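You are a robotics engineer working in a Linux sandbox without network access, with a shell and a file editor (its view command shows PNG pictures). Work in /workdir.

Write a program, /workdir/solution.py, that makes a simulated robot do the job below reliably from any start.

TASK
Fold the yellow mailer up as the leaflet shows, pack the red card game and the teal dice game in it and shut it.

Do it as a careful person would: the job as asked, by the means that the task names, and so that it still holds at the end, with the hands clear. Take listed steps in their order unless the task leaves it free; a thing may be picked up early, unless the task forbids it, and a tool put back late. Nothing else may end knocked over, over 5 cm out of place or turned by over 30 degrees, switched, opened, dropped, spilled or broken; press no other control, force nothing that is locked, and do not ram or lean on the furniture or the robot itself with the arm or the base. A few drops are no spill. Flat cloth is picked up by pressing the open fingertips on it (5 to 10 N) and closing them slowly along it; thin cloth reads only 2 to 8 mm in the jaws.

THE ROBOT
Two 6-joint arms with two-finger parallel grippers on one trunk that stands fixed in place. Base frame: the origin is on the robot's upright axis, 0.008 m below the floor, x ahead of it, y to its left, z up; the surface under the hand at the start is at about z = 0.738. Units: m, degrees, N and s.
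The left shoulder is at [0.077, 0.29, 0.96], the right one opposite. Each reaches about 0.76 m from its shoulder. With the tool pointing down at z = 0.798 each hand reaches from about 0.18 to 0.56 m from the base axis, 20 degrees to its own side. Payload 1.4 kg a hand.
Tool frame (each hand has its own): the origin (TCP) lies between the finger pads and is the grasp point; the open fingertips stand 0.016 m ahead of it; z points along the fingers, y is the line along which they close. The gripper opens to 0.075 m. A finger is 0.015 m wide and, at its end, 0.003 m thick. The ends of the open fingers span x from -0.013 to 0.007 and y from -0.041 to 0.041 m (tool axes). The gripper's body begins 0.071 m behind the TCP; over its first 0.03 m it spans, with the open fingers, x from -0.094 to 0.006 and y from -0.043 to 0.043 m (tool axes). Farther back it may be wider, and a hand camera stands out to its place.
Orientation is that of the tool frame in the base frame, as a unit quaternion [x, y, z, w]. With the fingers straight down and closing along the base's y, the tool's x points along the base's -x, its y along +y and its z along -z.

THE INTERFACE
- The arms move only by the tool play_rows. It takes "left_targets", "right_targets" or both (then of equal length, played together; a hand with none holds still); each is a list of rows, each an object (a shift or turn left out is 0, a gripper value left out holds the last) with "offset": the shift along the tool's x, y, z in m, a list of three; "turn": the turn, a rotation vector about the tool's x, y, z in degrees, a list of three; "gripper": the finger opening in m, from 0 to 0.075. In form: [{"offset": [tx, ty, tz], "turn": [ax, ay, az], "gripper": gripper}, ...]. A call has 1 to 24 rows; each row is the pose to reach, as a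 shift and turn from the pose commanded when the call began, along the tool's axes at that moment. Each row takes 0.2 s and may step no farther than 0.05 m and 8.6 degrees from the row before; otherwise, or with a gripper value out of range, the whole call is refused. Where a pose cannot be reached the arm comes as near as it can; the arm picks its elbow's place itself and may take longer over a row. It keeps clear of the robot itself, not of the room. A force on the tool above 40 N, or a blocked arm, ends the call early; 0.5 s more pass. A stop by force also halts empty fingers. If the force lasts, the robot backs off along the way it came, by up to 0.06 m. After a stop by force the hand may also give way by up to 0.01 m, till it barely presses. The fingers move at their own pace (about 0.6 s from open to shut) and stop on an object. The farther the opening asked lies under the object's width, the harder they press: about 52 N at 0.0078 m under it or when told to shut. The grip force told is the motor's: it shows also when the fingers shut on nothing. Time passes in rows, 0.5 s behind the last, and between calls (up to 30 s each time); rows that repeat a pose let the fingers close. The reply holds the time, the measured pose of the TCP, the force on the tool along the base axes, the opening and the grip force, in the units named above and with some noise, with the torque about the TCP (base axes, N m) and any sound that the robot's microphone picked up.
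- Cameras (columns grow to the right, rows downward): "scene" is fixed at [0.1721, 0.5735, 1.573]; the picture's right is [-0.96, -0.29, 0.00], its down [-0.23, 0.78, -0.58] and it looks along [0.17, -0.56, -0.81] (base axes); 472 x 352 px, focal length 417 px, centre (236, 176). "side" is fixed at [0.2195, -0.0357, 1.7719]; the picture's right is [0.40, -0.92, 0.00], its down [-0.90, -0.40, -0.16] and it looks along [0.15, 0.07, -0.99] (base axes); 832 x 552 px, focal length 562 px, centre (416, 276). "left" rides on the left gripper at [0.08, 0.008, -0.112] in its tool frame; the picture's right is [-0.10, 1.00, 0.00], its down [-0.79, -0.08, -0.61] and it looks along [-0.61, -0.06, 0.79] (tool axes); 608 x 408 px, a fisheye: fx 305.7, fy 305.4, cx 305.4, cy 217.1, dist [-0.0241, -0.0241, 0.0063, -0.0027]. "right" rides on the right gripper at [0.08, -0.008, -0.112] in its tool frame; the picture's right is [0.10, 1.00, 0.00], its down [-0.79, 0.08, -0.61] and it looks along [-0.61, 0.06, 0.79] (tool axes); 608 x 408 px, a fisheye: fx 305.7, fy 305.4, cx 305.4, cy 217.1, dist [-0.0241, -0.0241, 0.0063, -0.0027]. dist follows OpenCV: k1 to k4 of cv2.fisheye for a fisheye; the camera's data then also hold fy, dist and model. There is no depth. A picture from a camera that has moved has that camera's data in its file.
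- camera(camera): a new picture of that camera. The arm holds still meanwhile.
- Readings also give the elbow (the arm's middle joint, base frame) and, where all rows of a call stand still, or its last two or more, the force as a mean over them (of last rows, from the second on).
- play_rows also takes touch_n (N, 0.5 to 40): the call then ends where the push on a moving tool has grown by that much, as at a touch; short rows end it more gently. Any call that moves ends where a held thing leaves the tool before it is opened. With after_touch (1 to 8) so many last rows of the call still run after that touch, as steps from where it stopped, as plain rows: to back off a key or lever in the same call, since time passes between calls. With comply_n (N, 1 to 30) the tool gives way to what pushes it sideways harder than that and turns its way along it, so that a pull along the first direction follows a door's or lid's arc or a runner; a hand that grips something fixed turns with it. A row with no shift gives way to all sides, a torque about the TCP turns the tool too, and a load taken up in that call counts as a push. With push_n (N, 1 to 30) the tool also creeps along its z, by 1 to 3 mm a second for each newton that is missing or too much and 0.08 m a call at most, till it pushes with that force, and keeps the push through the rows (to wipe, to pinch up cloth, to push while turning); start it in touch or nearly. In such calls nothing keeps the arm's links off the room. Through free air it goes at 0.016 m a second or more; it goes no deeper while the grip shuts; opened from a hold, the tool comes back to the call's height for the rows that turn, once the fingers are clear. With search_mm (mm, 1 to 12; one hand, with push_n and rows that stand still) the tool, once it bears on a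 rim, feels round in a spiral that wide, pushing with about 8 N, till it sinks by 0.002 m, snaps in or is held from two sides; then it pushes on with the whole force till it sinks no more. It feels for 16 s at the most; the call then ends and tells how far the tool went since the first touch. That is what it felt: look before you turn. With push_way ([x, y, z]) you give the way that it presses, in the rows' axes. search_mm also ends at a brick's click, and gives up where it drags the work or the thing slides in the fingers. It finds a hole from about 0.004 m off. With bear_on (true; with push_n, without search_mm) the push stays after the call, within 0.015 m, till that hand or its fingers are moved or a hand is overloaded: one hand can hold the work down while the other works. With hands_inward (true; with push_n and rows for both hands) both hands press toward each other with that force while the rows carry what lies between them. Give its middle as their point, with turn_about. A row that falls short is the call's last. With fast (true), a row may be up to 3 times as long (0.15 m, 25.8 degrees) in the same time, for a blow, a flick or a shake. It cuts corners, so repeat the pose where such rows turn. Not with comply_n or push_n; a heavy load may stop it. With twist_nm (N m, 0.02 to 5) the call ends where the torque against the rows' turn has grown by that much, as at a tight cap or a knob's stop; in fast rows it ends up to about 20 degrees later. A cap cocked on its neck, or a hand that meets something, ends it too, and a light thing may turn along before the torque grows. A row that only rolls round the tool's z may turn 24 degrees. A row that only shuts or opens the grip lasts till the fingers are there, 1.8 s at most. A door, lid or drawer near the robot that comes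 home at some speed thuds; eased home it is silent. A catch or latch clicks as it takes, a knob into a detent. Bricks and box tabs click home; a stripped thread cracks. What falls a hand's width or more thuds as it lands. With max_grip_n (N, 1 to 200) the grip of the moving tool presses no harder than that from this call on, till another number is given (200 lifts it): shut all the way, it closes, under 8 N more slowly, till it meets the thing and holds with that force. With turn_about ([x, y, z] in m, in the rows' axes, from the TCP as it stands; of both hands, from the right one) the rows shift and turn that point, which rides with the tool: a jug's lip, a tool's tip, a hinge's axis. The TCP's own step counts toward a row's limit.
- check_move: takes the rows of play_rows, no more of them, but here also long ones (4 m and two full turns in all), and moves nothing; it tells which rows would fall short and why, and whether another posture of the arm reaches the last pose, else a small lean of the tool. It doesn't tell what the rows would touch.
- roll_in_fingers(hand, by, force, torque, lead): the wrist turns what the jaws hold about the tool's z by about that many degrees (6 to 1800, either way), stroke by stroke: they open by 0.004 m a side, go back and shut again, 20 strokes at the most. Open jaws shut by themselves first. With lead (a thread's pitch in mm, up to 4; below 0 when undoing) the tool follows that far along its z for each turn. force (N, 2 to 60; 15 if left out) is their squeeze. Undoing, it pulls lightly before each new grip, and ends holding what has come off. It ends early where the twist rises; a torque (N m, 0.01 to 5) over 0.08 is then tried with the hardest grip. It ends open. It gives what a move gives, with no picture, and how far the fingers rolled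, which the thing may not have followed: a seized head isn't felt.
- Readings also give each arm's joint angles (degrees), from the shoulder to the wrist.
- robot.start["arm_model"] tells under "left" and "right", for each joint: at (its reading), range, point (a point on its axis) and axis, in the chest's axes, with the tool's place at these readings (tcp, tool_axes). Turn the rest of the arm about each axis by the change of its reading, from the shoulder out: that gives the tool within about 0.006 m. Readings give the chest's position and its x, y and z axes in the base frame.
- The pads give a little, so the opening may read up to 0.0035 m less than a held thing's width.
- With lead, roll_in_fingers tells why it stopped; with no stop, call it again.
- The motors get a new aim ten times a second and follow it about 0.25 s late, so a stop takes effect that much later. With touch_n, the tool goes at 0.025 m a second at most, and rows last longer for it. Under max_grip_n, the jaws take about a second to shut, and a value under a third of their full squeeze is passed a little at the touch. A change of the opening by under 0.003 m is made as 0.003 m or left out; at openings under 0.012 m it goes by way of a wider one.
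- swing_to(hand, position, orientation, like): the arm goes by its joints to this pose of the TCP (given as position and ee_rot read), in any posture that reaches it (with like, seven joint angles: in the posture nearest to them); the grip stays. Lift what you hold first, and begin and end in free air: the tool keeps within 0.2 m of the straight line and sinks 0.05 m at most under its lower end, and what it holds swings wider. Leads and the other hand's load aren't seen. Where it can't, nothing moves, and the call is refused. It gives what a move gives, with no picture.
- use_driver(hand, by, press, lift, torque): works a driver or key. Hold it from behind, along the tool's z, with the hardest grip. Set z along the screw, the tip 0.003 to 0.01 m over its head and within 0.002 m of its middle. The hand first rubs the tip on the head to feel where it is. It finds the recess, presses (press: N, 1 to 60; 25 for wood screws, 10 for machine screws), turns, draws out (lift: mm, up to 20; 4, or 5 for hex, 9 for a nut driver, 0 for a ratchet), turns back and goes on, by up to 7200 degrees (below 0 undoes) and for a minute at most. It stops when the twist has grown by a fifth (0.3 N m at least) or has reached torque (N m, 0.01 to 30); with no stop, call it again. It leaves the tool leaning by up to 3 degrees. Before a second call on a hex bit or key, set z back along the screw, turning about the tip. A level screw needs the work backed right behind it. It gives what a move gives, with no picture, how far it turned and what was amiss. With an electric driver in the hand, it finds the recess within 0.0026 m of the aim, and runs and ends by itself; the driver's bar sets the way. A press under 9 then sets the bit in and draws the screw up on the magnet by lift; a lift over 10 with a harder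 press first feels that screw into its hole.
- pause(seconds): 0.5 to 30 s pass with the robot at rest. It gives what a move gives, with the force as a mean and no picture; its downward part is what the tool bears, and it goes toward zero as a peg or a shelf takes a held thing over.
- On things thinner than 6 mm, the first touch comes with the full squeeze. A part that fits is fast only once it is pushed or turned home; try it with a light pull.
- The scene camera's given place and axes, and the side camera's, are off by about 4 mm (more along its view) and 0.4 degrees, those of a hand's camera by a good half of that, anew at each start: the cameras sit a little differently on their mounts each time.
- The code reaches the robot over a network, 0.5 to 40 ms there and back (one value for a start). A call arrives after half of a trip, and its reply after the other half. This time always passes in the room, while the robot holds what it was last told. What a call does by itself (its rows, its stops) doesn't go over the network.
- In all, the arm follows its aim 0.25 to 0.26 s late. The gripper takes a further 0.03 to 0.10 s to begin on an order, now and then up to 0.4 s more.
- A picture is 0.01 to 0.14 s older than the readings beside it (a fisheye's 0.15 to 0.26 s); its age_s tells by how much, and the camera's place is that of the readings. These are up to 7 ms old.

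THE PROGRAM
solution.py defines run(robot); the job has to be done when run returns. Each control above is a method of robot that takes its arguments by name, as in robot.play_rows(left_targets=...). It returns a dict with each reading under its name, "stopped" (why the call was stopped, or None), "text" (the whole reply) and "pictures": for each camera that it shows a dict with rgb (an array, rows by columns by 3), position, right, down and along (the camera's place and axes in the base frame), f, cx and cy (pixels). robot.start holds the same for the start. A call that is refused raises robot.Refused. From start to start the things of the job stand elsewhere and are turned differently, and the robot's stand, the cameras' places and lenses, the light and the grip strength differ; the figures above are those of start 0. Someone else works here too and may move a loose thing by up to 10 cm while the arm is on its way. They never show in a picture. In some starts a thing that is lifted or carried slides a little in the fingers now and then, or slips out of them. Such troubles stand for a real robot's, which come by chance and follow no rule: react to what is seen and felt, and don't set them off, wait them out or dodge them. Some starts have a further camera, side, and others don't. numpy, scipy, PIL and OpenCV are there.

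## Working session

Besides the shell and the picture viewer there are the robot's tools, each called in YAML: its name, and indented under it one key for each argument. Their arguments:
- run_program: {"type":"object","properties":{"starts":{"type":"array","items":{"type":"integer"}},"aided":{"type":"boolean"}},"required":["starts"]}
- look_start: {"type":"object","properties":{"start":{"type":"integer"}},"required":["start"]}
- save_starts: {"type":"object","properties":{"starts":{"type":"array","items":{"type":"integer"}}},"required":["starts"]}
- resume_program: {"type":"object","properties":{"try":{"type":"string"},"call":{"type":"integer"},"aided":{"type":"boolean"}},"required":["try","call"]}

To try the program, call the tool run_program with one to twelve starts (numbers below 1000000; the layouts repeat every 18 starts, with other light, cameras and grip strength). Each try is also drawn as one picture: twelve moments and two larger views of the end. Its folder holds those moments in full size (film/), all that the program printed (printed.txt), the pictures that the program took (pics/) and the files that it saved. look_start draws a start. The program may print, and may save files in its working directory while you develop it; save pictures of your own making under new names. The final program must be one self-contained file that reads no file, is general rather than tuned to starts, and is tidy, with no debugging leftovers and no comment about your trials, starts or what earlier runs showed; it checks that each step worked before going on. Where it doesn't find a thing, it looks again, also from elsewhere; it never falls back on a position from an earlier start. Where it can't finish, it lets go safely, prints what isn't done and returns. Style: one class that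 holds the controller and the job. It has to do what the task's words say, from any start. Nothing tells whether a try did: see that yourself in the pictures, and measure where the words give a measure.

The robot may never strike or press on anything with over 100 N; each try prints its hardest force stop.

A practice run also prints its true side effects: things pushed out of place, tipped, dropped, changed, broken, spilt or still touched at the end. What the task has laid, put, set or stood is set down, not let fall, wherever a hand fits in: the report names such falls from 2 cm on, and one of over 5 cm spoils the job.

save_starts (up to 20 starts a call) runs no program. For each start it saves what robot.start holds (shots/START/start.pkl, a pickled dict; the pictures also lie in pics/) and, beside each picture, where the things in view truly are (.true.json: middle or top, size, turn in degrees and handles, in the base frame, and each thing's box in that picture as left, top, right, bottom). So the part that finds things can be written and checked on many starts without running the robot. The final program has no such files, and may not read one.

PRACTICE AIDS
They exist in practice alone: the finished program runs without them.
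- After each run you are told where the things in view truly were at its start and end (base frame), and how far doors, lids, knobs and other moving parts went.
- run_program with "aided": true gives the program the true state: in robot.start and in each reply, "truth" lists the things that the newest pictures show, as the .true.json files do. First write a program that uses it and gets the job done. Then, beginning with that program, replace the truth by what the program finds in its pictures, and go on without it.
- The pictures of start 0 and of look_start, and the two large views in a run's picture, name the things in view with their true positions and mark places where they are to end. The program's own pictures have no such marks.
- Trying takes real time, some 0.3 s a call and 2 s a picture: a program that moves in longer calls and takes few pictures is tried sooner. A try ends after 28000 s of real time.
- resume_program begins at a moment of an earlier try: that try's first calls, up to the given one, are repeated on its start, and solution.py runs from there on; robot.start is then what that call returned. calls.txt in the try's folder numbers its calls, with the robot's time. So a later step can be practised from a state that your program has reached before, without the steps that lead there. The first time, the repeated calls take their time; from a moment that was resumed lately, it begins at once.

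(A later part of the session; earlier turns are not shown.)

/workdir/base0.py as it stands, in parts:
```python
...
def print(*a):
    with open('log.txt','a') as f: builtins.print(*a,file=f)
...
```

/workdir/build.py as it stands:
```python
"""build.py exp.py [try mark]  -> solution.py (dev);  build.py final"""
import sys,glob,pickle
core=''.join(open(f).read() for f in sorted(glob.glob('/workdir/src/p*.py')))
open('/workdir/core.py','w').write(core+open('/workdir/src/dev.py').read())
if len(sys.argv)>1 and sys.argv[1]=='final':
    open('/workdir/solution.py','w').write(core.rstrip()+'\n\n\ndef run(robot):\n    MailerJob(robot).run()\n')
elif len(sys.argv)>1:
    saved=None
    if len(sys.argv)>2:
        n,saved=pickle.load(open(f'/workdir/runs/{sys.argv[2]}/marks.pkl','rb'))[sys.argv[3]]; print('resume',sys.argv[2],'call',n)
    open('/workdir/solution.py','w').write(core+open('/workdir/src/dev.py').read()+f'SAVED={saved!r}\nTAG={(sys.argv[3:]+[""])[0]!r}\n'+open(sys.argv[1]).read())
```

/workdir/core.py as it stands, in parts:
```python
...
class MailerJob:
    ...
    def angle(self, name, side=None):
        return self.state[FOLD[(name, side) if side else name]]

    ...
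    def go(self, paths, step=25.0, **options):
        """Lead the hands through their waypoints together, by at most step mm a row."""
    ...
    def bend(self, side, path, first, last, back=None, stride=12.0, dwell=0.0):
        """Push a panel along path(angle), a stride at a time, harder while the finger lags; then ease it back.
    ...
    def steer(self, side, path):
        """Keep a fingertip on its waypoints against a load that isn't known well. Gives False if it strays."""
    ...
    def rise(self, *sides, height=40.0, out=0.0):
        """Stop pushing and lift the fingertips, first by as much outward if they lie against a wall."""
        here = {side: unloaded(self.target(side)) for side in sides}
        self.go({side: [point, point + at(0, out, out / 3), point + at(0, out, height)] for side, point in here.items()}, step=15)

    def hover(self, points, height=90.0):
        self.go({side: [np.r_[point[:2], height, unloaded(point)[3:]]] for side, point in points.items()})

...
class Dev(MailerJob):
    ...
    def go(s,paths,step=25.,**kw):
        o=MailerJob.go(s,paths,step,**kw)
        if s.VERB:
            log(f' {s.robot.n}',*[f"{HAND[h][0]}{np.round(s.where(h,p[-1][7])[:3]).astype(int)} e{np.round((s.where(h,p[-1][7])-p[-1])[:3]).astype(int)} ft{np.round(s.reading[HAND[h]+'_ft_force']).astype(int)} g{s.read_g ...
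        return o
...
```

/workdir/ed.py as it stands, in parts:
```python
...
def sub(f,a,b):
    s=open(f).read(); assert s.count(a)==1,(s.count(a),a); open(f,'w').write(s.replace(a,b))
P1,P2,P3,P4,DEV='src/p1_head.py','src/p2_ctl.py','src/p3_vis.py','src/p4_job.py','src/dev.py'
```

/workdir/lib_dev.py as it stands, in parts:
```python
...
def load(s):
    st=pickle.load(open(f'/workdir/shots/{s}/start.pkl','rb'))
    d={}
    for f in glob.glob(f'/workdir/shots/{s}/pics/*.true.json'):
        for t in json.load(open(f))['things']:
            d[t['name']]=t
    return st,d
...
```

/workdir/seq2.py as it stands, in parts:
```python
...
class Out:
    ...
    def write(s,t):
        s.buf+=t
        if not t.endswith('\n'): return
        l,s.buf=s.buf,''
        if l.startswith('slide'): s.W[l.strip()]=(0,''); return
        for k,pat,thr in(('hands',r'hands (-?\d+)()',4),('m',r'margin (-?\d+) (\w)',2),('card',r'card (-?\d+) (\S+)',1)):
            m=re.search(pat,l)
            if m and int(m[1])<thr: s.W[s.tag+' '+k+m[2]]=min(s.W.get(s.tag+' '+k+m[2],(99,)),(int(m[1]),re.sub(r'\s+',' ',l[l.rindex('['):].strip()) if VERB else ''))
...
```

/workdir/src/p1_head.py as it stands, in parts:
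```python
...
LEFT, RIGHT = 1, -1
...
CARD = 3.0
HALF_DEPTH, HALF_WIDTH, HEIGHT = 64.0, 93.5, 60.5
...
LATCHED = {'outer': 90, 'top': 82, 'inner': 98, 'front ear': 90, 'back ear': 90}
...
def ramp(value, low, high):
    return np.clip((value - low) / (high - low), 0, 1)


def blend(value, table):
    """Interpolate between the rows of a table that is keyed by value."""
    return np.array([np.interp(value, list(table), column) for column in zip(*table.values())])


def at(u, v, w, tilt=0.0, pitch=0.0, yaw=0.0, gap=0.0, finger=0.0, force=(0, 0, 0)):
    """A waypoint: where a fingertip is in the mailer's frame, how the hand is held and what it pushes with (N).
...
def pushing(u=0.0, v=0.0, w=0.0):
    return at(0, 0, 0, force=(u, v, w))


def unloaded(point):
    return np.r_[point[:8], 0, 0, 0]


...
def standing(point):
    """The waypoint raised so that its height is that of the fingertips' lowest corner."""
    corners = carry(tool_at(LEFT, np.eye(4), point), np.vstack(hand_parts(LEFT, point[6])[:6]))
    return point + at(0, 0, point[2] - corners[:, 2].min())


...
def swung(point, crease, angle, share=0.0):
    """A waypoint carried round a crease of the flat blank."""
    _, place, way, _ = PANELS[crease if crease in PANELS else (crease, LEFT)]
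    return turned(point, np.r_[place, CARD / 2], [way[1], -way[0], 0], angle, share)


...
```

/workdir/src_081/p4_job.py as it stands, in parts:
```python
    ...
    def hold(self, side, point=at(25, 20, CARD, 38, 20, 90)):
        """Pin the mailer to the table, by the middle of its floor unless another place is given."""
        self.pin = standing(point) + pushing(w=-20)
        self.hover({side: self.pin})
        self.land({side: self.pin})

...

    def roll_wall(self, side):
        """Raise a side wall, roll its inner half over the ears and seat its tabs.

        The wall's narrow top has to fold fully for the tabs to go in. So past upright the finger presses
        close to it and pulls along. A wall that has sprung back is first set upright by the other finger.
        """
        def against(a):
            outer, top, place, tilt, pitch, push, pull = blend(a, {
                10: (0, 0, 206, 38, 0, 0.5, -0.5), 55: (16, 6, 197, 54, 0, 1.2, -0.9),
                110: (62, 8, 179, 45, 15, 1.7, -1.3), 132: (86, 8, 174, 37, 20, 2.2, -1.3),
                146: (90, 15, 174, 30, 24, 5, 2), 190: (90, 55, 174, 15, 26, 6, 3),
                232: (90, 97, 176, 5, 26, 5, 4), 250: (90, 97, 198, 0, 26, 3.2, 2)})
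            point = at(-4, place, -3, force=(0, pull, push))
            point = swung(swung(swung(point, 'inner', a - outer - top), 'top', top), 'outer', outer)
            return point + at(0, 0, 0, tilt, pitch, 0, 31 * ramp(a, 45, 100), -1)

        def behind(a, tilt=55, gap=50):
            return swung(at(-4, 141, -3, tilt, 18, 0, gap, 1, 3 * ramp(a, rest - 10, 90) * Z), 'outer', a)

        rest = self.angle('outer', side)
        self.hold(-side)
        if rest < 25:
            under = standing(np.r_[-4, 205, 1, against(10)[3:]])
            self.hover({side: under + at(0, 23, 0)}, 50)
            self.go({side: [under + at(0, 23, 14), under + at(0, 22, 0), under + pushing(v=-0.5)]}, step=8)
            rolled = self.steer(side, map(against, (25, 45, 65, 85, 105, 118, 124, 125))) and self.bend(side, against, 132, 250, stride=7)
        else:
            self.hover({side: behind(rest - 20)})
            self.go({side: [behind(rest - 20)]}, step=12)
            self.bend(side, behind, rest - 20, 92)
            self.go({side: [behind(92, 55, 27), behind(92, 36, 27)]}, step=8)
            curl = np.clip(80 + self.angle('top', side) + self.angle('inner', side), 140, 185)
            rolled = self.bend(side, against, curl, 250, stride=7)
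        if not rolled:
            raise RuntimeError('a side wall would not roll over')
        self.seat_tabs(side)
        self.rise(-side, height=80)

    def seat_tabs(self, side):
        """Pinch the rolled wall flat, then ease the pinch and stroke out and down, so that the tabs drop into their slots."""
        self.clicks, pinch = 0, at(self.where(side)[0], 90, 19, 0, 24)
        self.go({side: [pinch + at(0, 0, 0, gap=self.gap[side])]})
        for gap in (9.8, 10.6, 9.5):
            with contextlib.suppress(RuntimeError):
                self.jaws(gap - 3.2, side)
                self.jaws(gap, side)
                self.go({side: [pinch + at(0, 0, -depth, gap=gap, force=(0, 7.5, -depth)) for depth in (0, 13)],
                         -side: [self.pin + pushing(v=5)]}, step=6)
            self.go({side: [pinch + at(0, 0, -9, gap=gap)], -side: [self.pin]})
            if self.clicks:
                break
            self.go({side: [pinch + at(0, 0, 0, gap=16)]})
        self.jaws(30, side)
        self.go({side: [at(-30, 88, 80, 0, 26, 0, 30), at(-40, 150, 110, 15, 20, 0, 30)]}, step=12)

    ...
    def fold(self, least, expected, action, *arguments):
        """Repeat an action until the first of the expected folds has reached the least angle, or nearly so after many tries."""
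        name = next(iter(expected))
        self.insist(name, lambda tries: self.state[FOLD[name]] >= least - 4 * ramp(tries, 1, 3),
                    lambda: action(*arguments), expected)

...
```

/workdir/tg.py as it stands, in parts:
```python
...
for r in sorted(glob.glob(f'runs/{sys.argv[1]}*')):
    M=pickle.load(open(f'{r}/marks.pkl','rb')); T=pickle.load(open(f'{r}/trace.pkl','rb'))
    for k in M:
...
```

```bash
cd /workdir && python tr.py 081_start39 415 462 -1 -1; python tr.py 081_start33 316 356 -1 1; cat runs/081_start39/log.txt | cut -c1-150 | sed -n 8,30p
```

```text
Ro90 [399.3  -4.5 732.6  -1.1]
419 r -2 229 50 38 0 0 e 2 1 0 F 0 0 0 g0 M=400 -2 733 -1 0
420 r -5 202 4 39 0 0 e -1 -3 2 F 0 -1 0 g0 Ri=24
421 r -2 199 24 44 0 0 e 2 -1 1 F 0 -1 0 g0 Ri=30 Rt=2 Ro=4 Rfe=89
422 r -3 189 40 50 0 0 e 1 0 -1 F 0 -1 0 g0 Ri=37 Rt=4 Ro=8
423 r -4 174 53 51 3 0 e 0 3 -6 F 0 -1 0 g12 Ri=46 Rt=8 Ro=14
424 r -5 149 71 49 8 0 e -1 1 -2 F 0 -2 0 g24 Ri=56 Rt=12 Ro=27
425 r -6 127 79 46 14 0 e -2 1 -1 F 0 -1 -1 g31 Ri=64 Ro=41
426 r -6 109 83 42 16 0 e -2 0 1 F 0 -1 -1 g31 Ri=68 Ro=52
427 r -6 102 82 40 18 0 e -2 1 0 F 0 -1 -1 g31 Ri=71 Ro=56
428 r -6 100 83 40 18 0 e -2 1 1 F 0 -1 -2 g31
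429 r -7 72 90 35 23 1 e -3 -12 11 F 0 -4 -3 g31 Ri=56 Rt=8 Ro=83 Rbe=89
430 r -7 60 87 27 24 2 e -3 -16 14 F 0 -3 -5 g31 Ri=53 Rt=11 Ro=90
431 r -7 60 89 27 23 2 e 0 0 2 F 0 0 0 g31 Rt=9
432 r -7 60 89 27 23 2 e 0 1 2 F 0 0 0 g31
433 r -33 88 145 27 24 2 e 2 -1 1 F 0 0 0 g31 Ri=37 Rt=1 Rbe=87
439 r -29 145 207 27 3 85 e 0 0 -1 F 0 0 0 g72 Rw=9 Ro=47 Lw=0 tuck=0
443 r -91 108 212 24 16 59 e 1 0 2 F 0 0 0 g72
451 r -3 111 130 55 18 0 e 0 0 -1 F 0 0 0 g50 Ro=36
452 r 3 112 60 55 19 1 e 6 2 3 F 0 0 0 g50 Rt=0 Ro=1 Ri=31
453 r -4 104 69 55 18 0 e -1 -1 1 F 0 0 0 g50 Ro=6
454 r -5 94 81 56 18 0 e -2 -3 3 F 0 -1 1 g50 Ro=14
455 r -5 78 91 56 17 1 e -2 -5 4 F 0 -1 0 g50
456 r -6 64 93 56 17 0 e -3 -4 3 F 0 -2 0 g50
457 r -3 63 73 39 17 2 e 0 -12 8 F 0 -3 0 g27
458 r -18 72 70 28 21 0 e -15 -8 -7 F 0 -4 -4 g30
459 r -25 84 42 9 22 0 e -22 12 -20 F 0 -1 -6 g30
460 r -24 83 43 10 22 0 e 1 -1 1 F 0 0 0 g30
461 r -24 83 43 10 22 0 e 1 -1 1 F 0 0 0 g30
462 r -53 96 104 9 21 0 e -2 1 -3 F 0 0 0 g30
Lo90 [386.7 -80.6 730.7  -7.6]
318 l -5 229 51 38 0 0 e -1 1 1 F 0 0 0 g0 M=392 -73 731 -7 0
319 l -2 207 6 39 0 0 e 2 2 3 F 0 -1 0 g0
320 l -3 202 19 43 0 0 e 1 2 -3 F 0 -1 0 g0 Li=28 Lt=3
321 l -3 188 41 51 0 0 e 1 -1 -1 F 0 -1 1 g0 Li=36 Lt=7 Lo=7
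322 l -3 173 54 52 2 0 e 1 2 -5 F 0 -2 0 g12 Li=43 Lt=10 Lo=14
323 l -3 148 72 49 8 0 e 1 -1 -1 F 0 -2 0 g23 Li=55 Lt=13 Lo=27
324 l -6 126 75 46 13 -1 e -2 -1 -4 F 0 -1 -1 g31 Li=42 Lt=8 Lo=55 front=89 Lw=0
325 l -4 110 79 42 16 0 e 0 0 -3 F 0 -1 0 g31 Lt=6 Li=36 Lo=71 Lfe=88 Lbe=88
326 l -5 101 80 40 18 0 e -1 -1 -2 F 0 -1 0 g31 Lo=78
327 l -5 100 80 40 18 0 e -1 0 -1 F 0 -1 0 g31
328 l -5 80 78 33 22 0 e -1 -4 -1 F 0 -4 -3 g31 Lt=12 Li=47 Lo=90 Lfe=90 Lbe=90
329 l -4 74 72 22 25 0 e 0 -2 -1 F 0 -3 -5 g31 Lt=38 Li=53
330 l -5 66 60 15 26 1 e -1 -6 -4 F 0 -1 -6 g31 Lt=66 Lo=85
331 l -6 65 54 9 25 1 e -2 -6 1 F 0 0 -5 g31 Li=66
332 l -6 73 41 5 25 0 e -2 1 -7 F 0 2 -5 g31 Lt=70 Lo=88 Li=88
333 l -8 75 28 1 25 0 e -4 6 -7 F 0 2 -3 g31 Li=97 Lt=72
334 l -6 73 23 -1 25 0 e -2 3 -2 F 0 2 -1 g31
335 l -3 63 25 2 24 0 e 3 -11 6 F 0 0 0 g31 Li=88 Lt=66
336 l -3 85 24 0 24 0 e 3 -1 5 F 0 0 0 g9 Li=111 Lo=90 Lt=69 back=87
337 l -3 84 24 0 24 0 e 3 -1 5 F 0 0 0 g9
338 l -8 82 10 1 23 0 e -2 -3 4 F 0 8 -13 g10
339 l -7 82 9 1 23 0 e -1 -4 -1 F 0 0 0 g9
340 l -7 76 16 1 24 0 e -1 -6 -3 F 0 0 0 g16 Li=108 Lt=65
341 l -7 82 15 1 24 0 e -1 -3 -4 F 0 0 0 g9 Li=113 Lt=67
342 l -7 81 16 1 24 0 e -1 -4 -3 F 0 0 0 g10 Lt=66
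343 l -10 82 9 1 23 0 e -4 -3 3 F 0 8 -13 g11 Lt=68
344 l -9 81 9 1 23 0 e -3 -4 -1 F 0 0 0 g10
345 l -7 76 13 1 23 0 e -1 -6 -6 F 0 0 0 g16 Li=109 Lt=63
346 l -7 83 13 0 23 0 e -2 -3 -6 F 0 0 0 g9 Li=114 Lt=66
347 l -8 82 15 0 23 0 e -2 -3 -4 F 0 0 0 g9
348 l -9 83 9 1 23 0 e -3 -3 3 F 0 8 -13 g10
349 l -8 82 9 1 23 0 e -2 -3 -1 F 0 0 0 g10
350 l -8 77 13 1 23 0 e -2 -5 -6 F 0 0 0 g16 Li=110 Lt=63
351 l -7 69 16 1 23 0 e -1 -7 -3 F 0 0 0 g30 Li=105 Lt=60
352 l -40 135 113 15 20 0 e 0 -1 -1 F 0 0 0 g30 Lt=39 Li=68 Lfe=86 Lo=52 Lbe=86
354 l -125 124 218 27 18 57 e -1 -1 -1 F 0 0 0 g74 Rw=10 tuck=0 Ri=17
156 front=88 Lfe=-1/-21! 
191 back=89 
209 Li=18 
STOP 219 r force
230 Ri=12 
248 Ri=25 
STOP 252 r force
290 Lbe=88 
320 Lfe=86 
STOP 345 l left the
348 heard click, click
356 Lo=90 
390 Rbe=88 
414 Rfe=90 
  FAIL Ro90 430 a side wall would not roll over ['roll_wall']
446 Ro=44 Rt=37/1! Ri=5/37! ag0.88x4 
  FAIL Ro90 459 a side wall would not roll over ['roll_wall']
471 Ro=90 Rt=82/-0! Ri=98/31! ag0.69x2 
487 ag0.69x2 at[379 7 1]d[-6 7 1]
511 ag0.69x2 at[379 7 1]d[0 1 0]
{'red'} [97 -384 12]m0.7 [12 29 14]m2.7
542 ag0.70x2 at[380 6 0]d[0 -1 0]
{'teal', 'red'} [12 30 14]m2.8 [8 -37 15]m2.5
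```

```bash
cd /workdir && sed -n 1,342p src/p1_head.py | grep -n "def \|^[A-Z_, ]* = " | cut -c1-170
```

```text
16:X, Y, Z = np.eye(3)
17:LEFT, RIGHT = 1, -1
18:HAND = {LEFT: 'left', RIGHT: 'right'}
19:DOWN = np.diag([-1.0, 1.0, -1.0])
20:FINGERTIP = 16.0
21:OPEN = 75.0
22:JOINT_RANGE = np.array([[-148, -88, 2, -88, 2, -118], [173, 118, 175, 88, 178, 118]], float)
23:JOINT_LAG = np.array([0.25, 0.82, 0.47, 0.44, 0.53, 0.43])
24:JOINT_STIFFNESS = np.array([72, 72, 72, 10, 12, 12.0])  # N m per radian
25:FLEX = 0.09  # how much the links bend, unseen, for each degree that a joint gives way
26:TABLE_GUESS = 730.0
27:TRUNK_FRONT = 155.0  # what lies nearer than this is hidden under the robot's own body
30:ARM_ERROR = np.r_[np.zeros(9), 1.2, 8.5, np.zeros(6)]
31:ARM_SPREAD = np.r_[1.5, 1.5, 1.5, 3, 3, 3, 12, 6, 6, 1.0, 3.0, 3, 3, 3, 0.3, 0.3, 0.3]
32:VIEW_SLACK = np.r_[1.5, 1.5, 1.5, 0.3, 0.3, 0.3]  # what is left of them in a hand camera's pose after calibration
34:GAMES = {'red': (88.0, 52.0, 22.0), 'teal': (80.0, 50.0, 24.0)}
35:CUBE = np.array([(x, y, z) for x in (-0.5, 0.5) for y in (-0.5, 0.5) for z in (-0.5, 0.5)])
36:CARD = 3.0
37:HALF_DEPTH, HALF_WIDTH, HEIGHT = 64.0, 93.5, 60.5
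38:EAR_HINGE, EAR_TIP, SIDE_TIP, WING_HINGE, LID_LENGTH = 90.0, 148.5, 215.0, 82.0, 125.5
39:LATCHED = {'outer': 90, 'top': 82, 'inner': 98, 'front ear': 90, 'back ear': 90}
41:LID_CREASE = np.array([HALF_DEPTH, 0, HEIGHT]), -Y
42:WING_CREASE = np.array([HALF_DEPTH, WING_HINGE, 0]), Z
43:TUCK_CREASE = np.array([HALF_DEPTH, 0, HEIGHT + LID_LENGTH]), -Y
46:def both_sides(half):
50:def blank_panels():
74:PANELS = blank_panels()
75:NAMES = list(PANELS)
77:FOLD = {name: 3 + i for i, name in enumerate(NAMES) if i}
80:def blank_chart():
88:def blank_rims(spacing=5.0):
102:def hangs_on(name, crease):
106:def unit(vector):
110:def turn(axis, angle=1.0):
114:def pose(axes=np.eye(3), origin=(0, 0, 0)):
120:def carry(matrix, points):
124:def nudged(matrix, change):
129:def difference(a, b):
133:def polar(radius, angle):
137:CHART = blank_chart()
138:RIM_PANEL, RIM_PLACE, RIM_OUTWARD = blank_rims()
139:MOVED_BY = np.array([[hangs_on(name, crease) for crease in NAMES] for name in NAMES])
142:def mailer_frame(state):
146:def panel_poses(state):
159:def first_hit(poses, eye, rays):
170:def arm_chain(side, joints):
181:def arm_joints(side, tool):
201:def joint_errors(joints, error):
209:def true_tool(side, joints, error):
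213:def joints_for(side, tool, error):
219:def joints_in_range(side, tool, error, tip):
231:def levers(side, joints, tip):
237:def hand_parts(side, gap):
239:    def block(xs, ys, zs):
249:def project(view, points):
262:def sample(image, pixels, outside=0.0):
266:def ramp(value, low, high):
270:def blend(value, table):
275:def at(u, v, w, tilt=0.0, pitch=0.0, yaw=0.0, gap=0.0, finger=0.0, force=(0, 0, 0)):
285:def pushing(u=0.0, v=0.0, w=0.0):
289:def unloaded(point):
293:def fingertip(side, gap, finger):
297:def tool_at(side, frame, point):
303:def standing(point):
309:def waypoint_of(side, frame, tool, gap, finger=0.0, force=(0, 0, 0)):
316:def turned(point, pivot, axis, angle, share=1.0):
324:def swung(point, crease, angle, share=0.0):
330:def withdrawn(point, distance, gap=None):
336:def viewpoint(eye, subject):
```

```bash
cd /workdir && sed -n 50,73p src/p1_head.py; sed -n 275,335p src/p1_head.py
```

```text
def blank_panels():
    """Each panel of the flat blank: its parent, a point of its crease, the way it extends, its outline."""
    panels = {
        'floor': (None, (0, 0), (1, 0), both_sides([(-64, 93.5), (64, 93.5)])),
        'front': ('floor', (-64, 0), (-1, 0), both_sides([(-64, 90), (-123, 90), (-123, 10), (-114, 4)])),
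        'back': ('floor', (64, 0), (1, 0), both_sides([(64, 90), (123.5, 90)])),
        'lid': ('back', (123.5, 0), (1, 0), both_sides([(123.5, 82), (249, 82)])),
        'tuck': ('lid', (249, 0), (1, 0), both_sides([(249, 78), (281, 78), (295, 72), (301, 58)])),
    }
    ear = [(67, 90), (67, 144), (71, 148.5), (106, 148.5), (119, 123), (121, 90)]
    tab = [(62, 159), (59.5, 215), (46, 215), (45, 218), (23, 218), (22, 215)]
    wing = [(126, 82), (128, 92), (133, 101), (142, 110), (156, 120), (178, 131.5), (225, 131.5), (241.5, 82)]
    for side in HAND:
        for name, parent, crease, outline in (
                ('outer', 'floor', 93.5, [(-66, 93.5), (66, 93.5), (66, 152.5), (-66, 152.5)]),
                ('top', ('outer', side), 152.5, [(-62, 152.5), (62, 152.5), (62, 159), (-62, 159)]),
                ('inner', ('top', side), 159, tab + [(-u, v) for u, v in reversed(tab)]),
                ('front ear', 'front', 90, [(-u, v) for u, v in ear]),
                ('back ear', 'back', 90, ear),
                ('wing', 'lid', 82, wing)):
            panels[name, side] = (parent, (0, side * crease), (0, side), [(u, side * v) for u, v in outline])
    return panels


def at(u, v, w, tilt=0.0, pitch=0.0, yaw=0.0, gap=0.0, finger=0.0, force=(0, 0, 0)):
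    """A waypoint: where a fingertip is in the mailer's frame, how the hand is held and what it pushes with (N).

    tilt leans the hand out to its own side, pitch leans it back toward the robot, and yaw swings its
    camera from the robot's side outward. finger picks the pad that is meant: +1 the outer one (the far
    one at yaw 90), -1 the other one, 0 the middle between them.
    """
    return np.array([u, v, w, tilt, pitch, yaw, gap, finger, *force], float)


def pushing(u=0.0, v=0.0, w=0.0):
    return at(0, 0, 0, force=(u, v, w))


def unloaded(point):
    return np.r_[point[:8], 0, 0, 0]


def fingertip(side, gap, finger):
    return [0, side * finger * gap / 2, FINGERTIP]


def tool_at(side, frame, point):
    u, v, w, tilt, pitch, yaw, gap, finger = point[:8]
    axes = turn(X, -side * tilt) @ turn(Y, -pitch) @ turn(Z, -side * yaw) @ DOWN
    return frame @ pose(axes, [u, side * v, w] - axes @ fingertip(side, gap, finger))


def standing(point):
    """The waypoint raised so that its height is that of the fingertips' lowest corner."""
    corners = carry(tool_at(LEFT, np.eye(4), point), np.vstack(hand_parts(LEFT, point[6])[:6]))
    return point + at(0, 0, point[2] - corners[:, 2].min())


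def waypoint_of(side, frame, tool, gap, finger=0.0, force=(0, 0, 0)):
    local = np.linalg.inv(frame) @ tool
    u, v, w = carry(local, fingertip(side, gap, finger))
    tilt, pitch, yaw = Rotation.from_matrix(local[:3, :3] @ DOWN).as_euler('XYZ', degrees=True)
    return at(u, side * v, w, -side * tilt, -pitch, -side * yaw, gap, finger, force)


def turned(point, pivot, axis, angle, share=1.0):
    """A waypoint and its force carried round an axis; the hand turns along by this share of the angle."""
    bend = turn(axis, angle)
    axes = turn(axis, share * angle) @ tool_at(LEFT, np.eye(4), point)[:3, :3]
    held = waypoint_of(LEFT, np.eye(4), pose(axes), 0)[3:6]
    return np.r_[pivot + bend @ (point[:3] - pivot), held, point[6:8], bend @ point[8:]]


def swung(point, crease, angle, share=0.0):
    """A waypoint carried round a crease of the flat blank."""
    _, place, way, _ = PANELS[crease if crease in PANELS else (crease, LEFT)]
    return turned(point, np.r_[place, CARD / 2], [way[1], -way[0], 0], angle, share)


def withdrawn(point, distance, gap=None):
    """The waypoint drawn back along the fingers, without its force."""
    back = unloaded(point) - at(*distance * tool_at(LEFT, np.eye(4), point)[:3, 2])
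    return back if gap is None else np.r_[back[:6], gap, back[7:]]
```

```bash
cd /workdir && cat > /tmp/rs.py <<'E'
from core import *
import glob,sys
I=lambda x:' '.join('%d'%round(v) for v in np.atleast_1d(x))
for r in sorted(sum([glob.glob(f'runs/{p}*') for p in sys.argv[1:]],[])):
    M=pickle.load(open(f'{r}/marks.pkl','rb')); T=pickle.load(open(f'{r}/trace.pkl','rb'))
    for k in ('Lo90','Ro90'):
        if k not in M: continue
        h=1 if k[0]=='L' else -1
        rows=[t['truth'] for t in T if t['tag']==k and t['h']==h and ('outer',h) in t['truth']]
        if not rows: continue
        a=np.array([[t[n,h] for n in('outer','top','inner')] for t in rows])
        print(r[5:].replace('start',''),k[0],'i0=%d'%a[0,2],'|'.join(I(x) for x in a[[4,5,6,9]]),'maxt %d'%a[:,1].max(),'end',I(a[-1]))
E
PYTHONPATH=. python /tmp/rs.py 077 081
```

```text
Traceback (most recent call last):
  File "/tmp/rs.py", line 1, in <module>
    from core import *
  File "/workdir/core.py", line 10, in <module>
    import cv2
ModuleNotFoundError: No module named 'cv2'
```

```bash
cd /workdir && cp /tmp/rs.py rs.py && python rs.py 077 081
```

```text
077_18 L i0=17 18 9 40|33 12 48|60 6 33|81 5 31 maxt 98 end 90 81 98
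077_18 R i0=20 15 10 42|28 13 53|58 7 38|79 5 33 maxt 98 end 90 81 98
077_29 L i0=17 15 11 42|29 14 55|59 8 39|80 6 35 maxt 91 end 90 80 100
077_29 R i0=17 14 11 43|25 13 57|54 8 44|78 6 36 maxt 96 end 90 81 98Traceback (most recent call last):
  File "/workdir/rs.py", line 11, in <module>
    a=np.array([[t[n,h] for n in('outer','top','inner')] for t in rows])
                 ~^^^^^
KeyError: ('inner', 1)
```

```bash
cd /workdir && sed -i "s/and ('outer',h) in t\['truth'\]\]/and all((n,h) in t['truth'] for n in('outer','top','inner'))]/" rs.py && python rs.py 077 081 | tail -n +5
```

```text
077_30 L i0=18 13 10 43|27 13 53|54 8 41|81 5 33 maxt 98 end 90 82 98
077_30 R i0=20 16 8 37|32 12 46|56 8 36|81 5 30 maxt 98 end 90 81 98
077_31 L i0=18 15 10 42|35 11 44|58 7 34|81 6 31 maxt 93 end 90 81 98
077_31 R i0=18 14 10 40|28 13 51|56 7 37|79 6 34 maxt 85 end 90 80 99
077_33 L i0=19 14 10 43|27 13 54|55 8 41|80 5 34 maxt 75 end 52 41 67
077_34 L i0=18 14 11 45|33 12 52|60 7 37|81 6 34 maxt 92 end 90 79 100
077_34 R i0=17 15 10 40|30 13 51|56 8 39|80 6 33 maxt 97 end 90 81 99
077_35 L i0=18 15 10 42|32 12 46|55 8 36|82 5 31 maxt 98 end 90 82 97
077_35 R i0=18 17 10 41|26 13 52|53 8 42|80 6 34 maxt 98 end 90 81 98
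081_2 L i0=18 16 10 42|31 13 51|59 7 37|81 6 33 maxt 89 end 90 80 99
081_2 R i0=17 16 9 39|28 13 48|55 8 38|79 6 34 maxt 98 end 90 81 98
081_33 L i0=17 14 10 43|27 13 55|55 8 42|79 6 36 maxt 72 end 52 39 68
081_37 L i0=17 16 9 39|35 11 44|58 7 35|81 5 29 maxt 98 end 90 82 98
081_37 R i0=18 15 10 42|27 13 54|56 7 38|80 6 34 maxt 89 end 90 80 99
081_39 L i0=18 14 11 45|28 13 55|57 7 40|80 6 35 maxt 98 end 90 81 98
081_39 R i0=22 14 8 46|27 12 56|41 12 64|58 12 71 maxt 12 end 47 1 37
081_40 L i0=18 15 10 41|28 13 53|55 8 41|78 7 38 maxt 93 end 90 80 100
081_40 R i0=17 16 10 44|33 11 46|58 7 36|80 6 32 maxt 98 end 90 80 99
081_5 L i0=17 15 10 43|31 13 52|60 7 36|82 5 32 maxt 98 end 90 80 99
081_5 R i0=17 14 9 40|28 13 52|55 8 40|78 6 35 maxt 98 end 90 81 98
081_6 L i0=18 14 10 42|27 13 54|54 8 42|80 5 34 maxt 98 end 90 81 98
081_6 R i0=18 16 10 41|29 13 52|56 7 38|80 6 34 maxt 94 end 90 80 99
```

```bash
cd /workdir && sed -i "s/'i0=%d'%a\[0,2\],'|'.join(I(x) for x in a\[\[4,5,6,9\]\])/'|'.join(I(x) for x in a[:a[:,1].argmax()+2] if x.sum()>135)/; s/,'maxt %d'%a\[:,1\].max(),'end',I(a\[-1\])/,'>',I(a[-1,:2])/" rs.py && python rs.py 081
```

```text
081_2 L 90 13 44|90 33 49|90 63 48|84 71 56|88 81 76|89 88 74|89 89 73|88 86 69 > 90 80
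081_2 R 90 10 40|90 27 50|90 55 50|85 77 50|88 90 57|89 98 62|89 98 62 > 90 81
081_33 L 90 12 47|90 38 53|85 66 53|84 65 66|88 70 88|89 72 97|89 71 96 > 52 39
081_37 L 90 13 40|90 39 44|90 65 42|84 78 46|87 82 62|89 98 62|89 98 62 > 90 82
081_37 R 90 11 42|90 29 51|90 58 50|84 71 59|88 81 76|89 89 75|89 89 74|88 87 68 > 90 80
081_39 L 90 11 44|90 32 52|90 58 52|85 75 53|89 93 60|89 98 61|89 98 62 > 90 81
081_39 R  > 47 1
081_40 L 90 10 44|90 27 54|90 53 54|84 73 55|88 81 70|89 93 69|89 93 69|89 92 66 > 90 80
081_40 R 90 12 42|90 34 47|90 57 47|84 74 50|88 84 63|89 98 62|89 98 62 > 90 80
081_5 L 90 14 45|90 35 47|90 58 47|85 79 48|89 98 55|89 98 59|89 98 61|89 98 57|90 69 111 > 90 80
081_5 R 90 9 40|90 25 52|90 56 52|85 76 53|88 89 62|89 98 61|89 98 62 > 90 81
081_6 L 90 12 45|90 35 51|90 63 50|86 77 57|89 97 64|89 98 63|89 98 62|89 98 56 > 90 81
081_6 R 90 10 42|90 28 51|90 57 51|84 75 52|88 81 68|89 94 68|89 94 67|89 93 60 > 90 80
```

```bash
cd /workdir && cat ed.py; cat > /tmp/a.py <<'E'
s=open('src/p4_job.py').read()
a=s.index("    def roll_wall"); b=s.index("    def seat_tabs")
s=s[:a]+'''    def roll_wall(self, side):
        """Raise a side wall, curl its inner half over the ears, stroke it down astride the wall and seat its tabs.

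        The wall's narrow top is stiff, and has to fold fully for the tabs to go in. So the finger presses close to it.
        """
        def against(outer, top, inner, place, tilt, pitch, gap, push, pull):
            point = swung(swung(swung(at(-4, place, -3, force=(0, pull, push)), 'inner', inner), 'top', top), 'outer', outer)
            return point + at(0, 0, 0, tilt, pitch, 0, gap, -1)

        def lifted(a):
            return against(*blend(a, {10: (0, 0, 10, 206, 38, 0, 0, 0.5, -0.5), 55: (16, 6, 33, 197, 54, 0, 5, 1.2, -0.9),
                                      132: (86, 8, 38, 190, 42, 18, 31, 1.7, -0.6)}))

        def curled(a):
            return against(*blend(a, {55: (25, 0, 30, 173, 54, 8, 20, 0, 0), 75: (45, 0, 30, 173, 50, 12, 31, 0.3, 0),
                                      132: (86, 8, 38, 173, 37, 20, 31, 2.4, 0), 146: (90, 15, 41, 173, 33, 24, 31, 5, 2),
                                      182: (90, 47, 45, 173, 30, 26, 31, 6, 3)}))

        def behind(a):
            return swung(at(-4, 143, -3, 55, 18, 0, 50, 1, 3 * ramp(a, rest - 10, 90) * Z), 'outer', a)

        def astride(height):
            tilt, gap, down = blend(height, {19: (0, 21, 4), 42: (18, 21, 9), 53: (30, 23, 7)})
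            return at(-4, HALF_WIDTH + CARD / 2, height, tilt, 26, 0, gap, 1, (0, -3, -down))

        rest = self.angle('outer', side)
        self.hold(-side)
        if rest < 35:
            under = standing(np.r_[-4, 205, 1, lifted(10)[3:]])
            self.hover({side: under + at(0, 23, 0)}, 50)
            self.go({side: [under + at(0, 23, 14), under + at(0, 22, 0), under + pushing(v=-0.5)]}, step=8)
            self.steer(side, map(lifted, (25, 45, 65, 85, 105, 120, 132)))
            self.go({side: [*(unloaded(lifted(a)) for a in (110, 85, 65)), curled(55)]}, step=15)
            stands = self.bend(side, curled, 55, 182, stride=10)
        else:
            path, first, last = (curled, 55, 182) if self.angle('top', side) + self.angle('inner', side) < 70 else (behind, rest - 20, 92)
            self.hover({side: path(first) + at(0, 25, 0)})
            self.go({side: [path(first) + at(0, 25, 0), path(first)]}, step=12)
            stands = self.bend(side, path, first, last, stride=10)
        if stands:
            self.go({side: [astride(53)]}, step=8)
        if not (stands and self.bend(side, astride, 53, 19, stride=7)):
            raise RuntimeError('a side wall would not roll over')
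        self.seat_tabs(side)
        self.rise(-side, height=80)

'''+s[b:]
open('src/p4_job.py','w').write(s)
E
python /tmp/a.py; cat > e15.py <<'E'
def experiment(j):
    h=LEFT if j.tag[0]=='L' else RIGHT
    Dev.LIMIT=1; j.fold(80,{(n,h):LATCHED[n] for n in('outer','top','inner')},j.roll_wall,h)
E
python build.py e15.py 081_start33 Lo90
```

```text
import re
def rep(f,name,new):
    s=open(f).read()
    if f'    def {name}(' not in s: open(f,'w').write(s+new.strip('\n')+'\n\n'); return
    i=s.index(f'    def {name}('); m=re.search(r'\n    (def |@|# ----)',s[i+5:]); k=i+5+m.start()+1 if m else len(s)
    open(f,'w').write(s[:i]+new.strip('\n')+'\n\n'+s[k:] if new else s[:i]+s[k:])
def sub(f,a,b):
    s=open(f).read(); assert s.count(a)==1,(s.count(a),a); open(f,'w').write(s.replace(a,b))
P1,P2,P3,P4,DEV='src/p1_head.py','src/p2_ctl.py','src/p3_vis.py','src/p4_job.py','src/dev.py'
resume 081_start33 call 313
```

resume_program:
  try: "081_start33"
  call: 313
  aided: true

```text
start 33: the program ran to its end; ended at 554 s after 58 calls; force stops 1, the hardest at 40 N; side effects: none; picture: runs/082_start33/film.png
truly, at the start (base frame, m): yellow mailer middle [0.302, -0.163, 0.731], turned -89.0 degrees; red card game middle [0.454, 0.216, 0.741], turned -172.0 degrees; yellow mailer inside top [0.306, -0.163, 0.733], turned -89.0 degrees; teal dice game middle [0.364, -0.436, 0.742], turned 93.0 degrees; yellow mailer right outer wall middle [0.303, -0.286, 0.731], turned to 0.0 degrees (shut 90.0, open 0.0); yellow mailer right wall top middle [0.303, -0.319, 0.731], turned to 0.0 degrees (shut 90.0, open 0.0); yellow mailer right inner wall middle [0.304, -0.351, 0.731], turned to 0.0 degrees (shut 90.0, open 0.0); yellow mailer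 right back ear middle [0.395, -0.281, 0.731], turned to 0.0 degrees (shut 90.0, open 0.0); yellow mailer right front ear middle [0.211, -0.283, 0.731], turned to 0.0 degrees (shut 90.0, open 0.0); yellow mailer back wall middle [0.396, -0.162, 0.731], turned to -0.0 degrees (shut 90.0, open 0.0); yellow mailer front wall middle [0.209, -0.164, 0.731], turned to 0.0 degrees (shut 90.0, open 0.0); yellow mailer right lid wing middle [0.49, -0.265, 0.731], turned to 0.0 degrees (shut 90.0, open 0.0); yellow mailer lid middle [0.487, -0.162, 0.731], turned to -0.0 degrees (shut 90.0, open 0.0); yellow mailer left outer wall middle [0.301, -0.04, 0.731], turned to 0.0 degrees (shut 90.0, open 0.0); yellow mailer left back ear middle [0.393, -0.044, 0.731], turned to 0.0 degrees (shut 90.0, open 0.0); yellow mailer left front ear middle [0.209, -0.046, 0.731], turned to -0.0 degrees (shut 90.0, open 0.0)
truly, at the end (base frame, m): yellow mailer middle [0.39, -0.078, 0.731], turned -96.0 degrees; red card game middle [0.454, 0.216, 0.741], turned -172.0 degrees; yellow mailer inside top [0.394, -0.078, 0.733], turned -96.0 degrees; teal dice game middle [0.364, -0.436, 0.742], turned 93.0 degrees; yellow mailer right lid wing middle [0.476, -0.191, 0.847], turned to 10.3 degrees (shut 90.0, open 0.0); yellow mailer left inner wall middle [0.401, 0.027, 0.8], turned to 35.0 degrees (shut 90.0, open 0.0); yellow mailer right front ear middle [0.3, -0.185, 0.759], turned to -27.4 degrees (shut 90.0, open 0.0); yellow mailer left lid wing middle [0.501, 0.015, 0.845], turned to 0.0 degrees (shut 90.0, open 0.0); yellow mailer left wall top middle [0.403, 0.051, 0.78], turned to 57.9 degrees (shut 90.0, open 0.0); yellow mailer lid middle [0.489, -0.088, 0.843], turned to -28.3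 degrees (shut 90.0, open 0.0); yellow mailer front wall middle [0.325, -0.071, 0.76], turned to 88.5 degrees (shut 90.0, open 0.0); yellow mailer tuck flap middle [0.535, -0.093, 0.918], turned to 0.1 degrees (shut 90.0, open 0.0); yellow mailer right outer wall middle [0.377, -0.2, 0.731], turned to 0.1 degrees (shut 90.0, open 0.0); yellow mailer left outer wall middle [0.401, 0.034, 0.754], turned to 50.4 degrees (shut 90.0, open 0.0); yellow mailer left front ear middle [0.363, 0.017, 0.76], turned to 86.0 degrees (shut 90.0, open 0.0); yellow mailer right wall top middle [0.374, -0.233, 0.731], turned to -1.2 degrees (shut 90.0, open 0.0)
truly, parts that move: yellow mailer right outer wall turns from 90 (shut) to 0 (open) degrees: 0 at the start, -0.1 to 0.4 on the way, 0.1 at the end; yellow mailer right wall top turns from 90 (shut) to 0 (open) degrees: 0 at the start, -1.4 to 0.4 on the way, -1.2 at the end; yellow mailer right inner wall turns from 90 (shut) to 0 (open) degrees: 0 at the start, -0.3 to 46 on the way, 17.3 at the end; yellow mailer right back ear turns from 90 (shut) to 0 (open) degrees: 0 at the start, -77.4 to 0.1 on the way, -38.8 at the end; yellow mailer right front ear turns from 90 (shut) to 0 (open) degrees: 0 at the start, -57.1 to 0 on the way, -27.4 at the end; yellow mailer back wall turns from 90 (shut) to 0 (open) degrees: -0 at the start, -0 to 157.2 on the way, 86.8 at the end; yellow mailer front wall turns from 90 (shut) to 0 (open) degrees: 0 at the start, 0 to 154.5 on the way, 88.5 at the end; yellow mailer right lid wing turns from 90 (shut) to 0 (open) degrees: 0 at the start, 0 to 55.7 on the way, 10.3 at the end
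```

```bash
cd /workdir && cat runs/082_start33/log.txt | cut -c1-200; python tr.py 082_start33 319 366 -1 1
```

```text
STOP 341 l left the
  FAIL Lo90 352 a side wall would not roll over ['roll_wall']
STOP 355 r force
371 Lo=50 Lt=50/58! Li=41/35! ag0.89x4 
EXC SystemError('halt Lo90') ['experiment:1571', 'fold:1397', 'insist:1538', 'insist:1387', 'attempt:585', 'act:1533']
END t 553.5 calls 371 front=89 lid=-28 Lo=50 Lt=58 Li=35 Lfe=86 Rt=-1 Rfe=-27 Rw=10 M[390 -78 731] -6 red[454 216 741] -172 teal[364 -436 742] 93
Lo90 [386.7 -80.6 730.7  -7.6]
319 l -3 207 6 39 0 0 e 1 2 3 F 0 -1 0 g0 M=392 -73 731 -7 0
320 l -4 201 19 43 0 0 e 0 1 -3 F 0 -1 0 g2 Li=29 Lt=3
321 l -3 187 41 50 0 0 e 1 -1 0 F 0 -1 1 g4 Li=36 Lt=7 Lo=8
322 l -3 174 56 52 2 0 e 1 1 -6 F 0 -1 0 g7 Li=42 Lt=10 Lo=15
323 l -3 145 82 50 6 0 e 1 -3 0 F 0 -2 0 g16 Li=44 Lo=36 Lw=0
324 l -4 119 91 46 11 0 e 0 -1 -2 F 0 -1 0 g21 Li=40 Lo=58 front=89
325 l -4 96 94 44 15 0 e 0 -1 -1 F 0 -1 0 g28 Li=38 Lt=8 Lo=74 Lfe=88 Lbe=88
326 l -4 78 95 43 17 0 e 0 -2 2 F 0 0 0 g30 Lo=86
327 l -1 165 38 54 8 0 e 3 1 0 F 0 0 0 g20 Li=24 Lt=1 Lo=40 Lfe=86 Lbe=86
328 l -5 160 43 53 9 -1 e -1 0 -3 F 0 0 0 g23
329 l -4 153 51 52 10 0 e 0 -2 -1 F 0 0 0 g26
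330 l -4 148 57 50 12 0 e 0 -1 -2 F 0 0 0 g30 Lo=43
331 l -4 141 63 49 12 0 e 0 -2 -2 F 0 -1 0 g30 Lo=50
332 l -4 132 69 47 14 0 e 0 -3 -1 F 0 -1 0 g30 Lo=58
333 l -4 121 73 44 15 0 e 0 -3 -1 F 0 -1 0 g30 Lo=66 Lfe=88
334 l -5 111 77 42 17 0 e -1 -2 -1 F 0 -2 -1 g30 Lo=75 Lbe=88
335 l -7 101 75 39 18 0 e -3 -1 -5 F 0 -2 -1 g30 Lo=83
336 l -9 94 72 36 19 -1 e -5 1 -8 F 0 -2 -2 g29 Lo=90 Lfe=90 Lbe=90
337 l -9 91 73 32 22 -1 e -5 6 -5 F 0 -4 -3 g29 Lt=12 Li=29
338 l -9 88 71 31 23 -1 e -5 7 -5 F 0 -5 -4 g29 Lt=29 Li=33 Lfe=95 Lbe=96
339 l -9 85 69 30 24 -1 e -5 6 -4 F 0 -5 -6 g29 Lt=53 Li=30
340 l -10 74 62 29 25 0 e -6 -1 -6 F 0 -3 -8 g30 Lt=87 Lfe=91 Li=32 Lbe=91
344 l -15 73 53 30 24 -1 e -11 -3 -11 F 0 -3 -7 g21 Lt=98 Lo=88 Li=43 Lbe=89
344 l -15 73 53 30 24 -1 e -11 -3 -11 F 0 -3 -7 g21
345 l -15 71 49 23 23 0 e -11 -4 -5 F 0 -3 -8 g21 Li=49
346 l -14 70 33 13 24 1 e -10 -5 -5 F 0 -3 -7 g21 Li=62
347 l -14 68 29 3 24 1 e -10 -5 6 F 0 -3 -4 g22
348 l -14 68 29 2 24 1 e -10 -5 7 F 0 -3 -4 g22
349 l -15 68 29 3 24 1 e -11 -6 7 F 0 -3 -5 g22
350 l -14 67 29 3 24 1 e -10 -6 7 F 0 -3 -6 g23
351 l -14 66 29 3 24 1 e -10 -7 8 F 0 -3 -8 g23
352 l -14 66 29 3 24 1 e -10 -7 7 F 0 -3 -9 g23
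353 l -13 69 28 2 24 1 e 1 2 -1 F 0 0 0 g23
354 l -13 69 27 2 24 0 e 1 2 -1 F 0 0 0 g23
358 l -43 73 91 2 25 0 e 0 3 -1 F 0 0 0 g21 back=87 Li=36 Lfe=86 Lt=60 Lo=53 Lbe=86 M=389 -78 731 -6 0
358 l -43 73 91 2 25 0 e 0 3 -1 F 0 0 0 g21
364 l -123 125 220 26 19 57 e 1 0 1 F 0 0 0 g75 Rw=10 tuck=0 Lt=58 Ri=17
```

```bash
cd /workdir && cat > /tmp/a.py <<'E'
from ed import *
sub(P4,"{19: (0, 21, 4), 42: (18, 21, 9), 53: (30, 23, 7)}","{24: (0, 30, 3), 35: (8, 23, 7), 53: (30, 24, 7)}")
sub(P4,"astride, 53, 19,","astride, 53, 25,")
s=open(P4).read(); a=s.index("def curled"); b=s.index("def behind"); s=s[:a]+s[a:b].replace('173','176')+s[b:]; open(P4,'w').write(s)
E
PYTHONPATH=. python /tmp/a.py; python build.py e15.py 081_start33 Lo90
```

```text
resume 081_start33 call 313
```

resume_program:
  try: "081_start33"
  call: 313
  aided: true

```text
start 33: the program ran to its end; ended at 561 s after 52 calls; force stops 0; side effects: none; picture: runs/083_start33/film.png
truly, at the start (base frame, m): yellow mailer middle [0.302, -0.163, 0.731], turned -89.0 degrees; red card game middle [0.454, 0.216, 0.741], turned -172.0 degrees; yellow mailer inside top [0.306, -0.163, 0.733], turned -89.0 degrees; teal dice game middle [0.364, -0.436, 0.742], turned 93.0 degrees; yellow mailer right outer wall middle [0.303, -0.286, 0.731], turned to 0.0 degrees (shut 90.0, open 0.0); yellow mailer right wall top middle [0.303, -0.319, 0.731], turned to 0.0 degrees (shut 90.0, open 0.0); yellow mailer right inner wall middle [0.304, -0.351, 0.731], turned to 0.0 degrees (shut 90.0, open 0.0); yellow mailer right back ear middle [0.395, -0.281, 0.731], turned to 0.0 degrees (shut 90.0, open 0.0); yellow mailer right front ear middle [0.211, -0.283, 0.731], turned to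 0.0 degrees (shut 90.0, open 0.0); yellow mailer back wall middle [0.396, -0.162, 0.731], turned to -0.0 degrees (shut 90.0, open 0.0); yellow mailer front wall middle [0.209, -0.164, 0.731], turned to 0.0 degrees (shut 90.0, open 0.0); yellow mailer right lid wing middle [0.49, -0.265, 0.731], turned to 0.0 degrees (shut 90.0, open 0.0); yellow mailer lid middle [0.487, -0.162, 0.731], turned to -0.0 degrees (shut 90.0, open 0.0); yellow mailer left outer wall middle [0.301, -0.04, 0.731], turned to 0.0 degrees (shut 90.0, open 0.0); yellow mailer left back ear middle [0.393, -0.044, 0.731], turned to 0.0 degrees (shut 90.0, open 0.0); yellow mailer left front ear middle [0.209, -0.046, 0.731], turned to -0.0 degrees (shut 90.0, open 0.0)
truly, at the end (base frame, m): yellow mailer middle [0.392, -0.072, 0.731], turned -97.0 degrees; red card game middle [0.454, 0.216, 0.741], turned -172.0 degrees; yellow mailer inside top [0.396, -0.072, 0.733], turned -97.0 degrees; teal dice game middle [0.364, -0.436, 0.742], turned 93.0 degrees; yellow mailer right lid wing middle [0.475, -0.186, 0.847], turned to 10.4 degrees (shut 90.0, open 0.0); yellow mailer tuck flap middle [0.535, -0.089, 0.92], turned to 0.1 degrees (shut 90.0, open 0.0); yellow mailer lid middle [0.49, -0.084, 0.844], turned to -28.3 degrees (shut 90.0, open 0.0); yellow mailer right back ear middle [0.461, -0.193, 0.759], turned to -38.8 degrees (shut 90.0, open 0.0); yellow mailer left wall top middle [0.403, 0.018, 0.791], turned to 80.4 degrees (shut 90.0, open 0.0); yellow mailer right front ear middle [0.301, -0.177, 0.759], turned to -27.4 degrees (shut 90.0, open 0.0); yellow mailer right outer wall middle [0.378, -0.194, 0.731], turned to 0.3 degrees (shut 90.0, open 0.0); yellow mailer right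 inner wall middle [0.37, -0.258, 0.739], turned to 17.1 degrees (shut 90.0, open 0.0); yellow mailer right wall top middle [0.374, -0.227, 0.731], turned to -1.2 degrees (shut 90.0, open 0.0); yellow mailer left front ear middle [0.367, 0.022, 0.76], turned to 89.6 degrees (shut 90.0, open 0.0); yellow mailer back wall middle [0.457, -0.08, 0.761], turned to 87.6 degrees (shut 90.0, open 0.0); yellow mailer left outer wall middle [0.404, 0.021, 0.761], turned to 89.6 degrees (shut 90.0, open 0.0)
truly, parts that move: yellow mailer right outer wall turns from 90 (shut) to 0 (open) degrees: 0 at the start, 0 to 0.4 on the way, 0.3 at the end; yellow mailer right wall top turns from 90 (shut) to 0 (open) degrees: 0 at the start, -1.3 to 0 on the way, -1.2 at the end; yellow mailer right inner wall turns from 90 (shut) to 0 (open) degrees: 0 at the start, 0 to 17.1 on the way, 17.1 at the end; yellow mailer right back ear turns from 90 (shut) to 0 (open) degrees: 0 at the start, -38.9 to 0 on the way, -38.8 at the end; yellow mailer right front ear turns from 90 (shut) to 0 (open) degrees: 0 at the start, -27.4 to 0 on the way, -27.4 at the end; yellow mailer back wall turns from 90 (shut) to 0 (open) degrees: -0 at the start, -0 to 88.7 on the way, 87.6 at the end; yellow mailer front wall turns from 90 (shut) to 0 (open) degrees: 0 at the start, 0 to 91 on the way, 88.2 at the end; yellow mailer right lid wing turns from 90 (shut) to 0 (open) degrees: 0 at the start, 0 to 10.4 on the way, 10.4 at the end
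```

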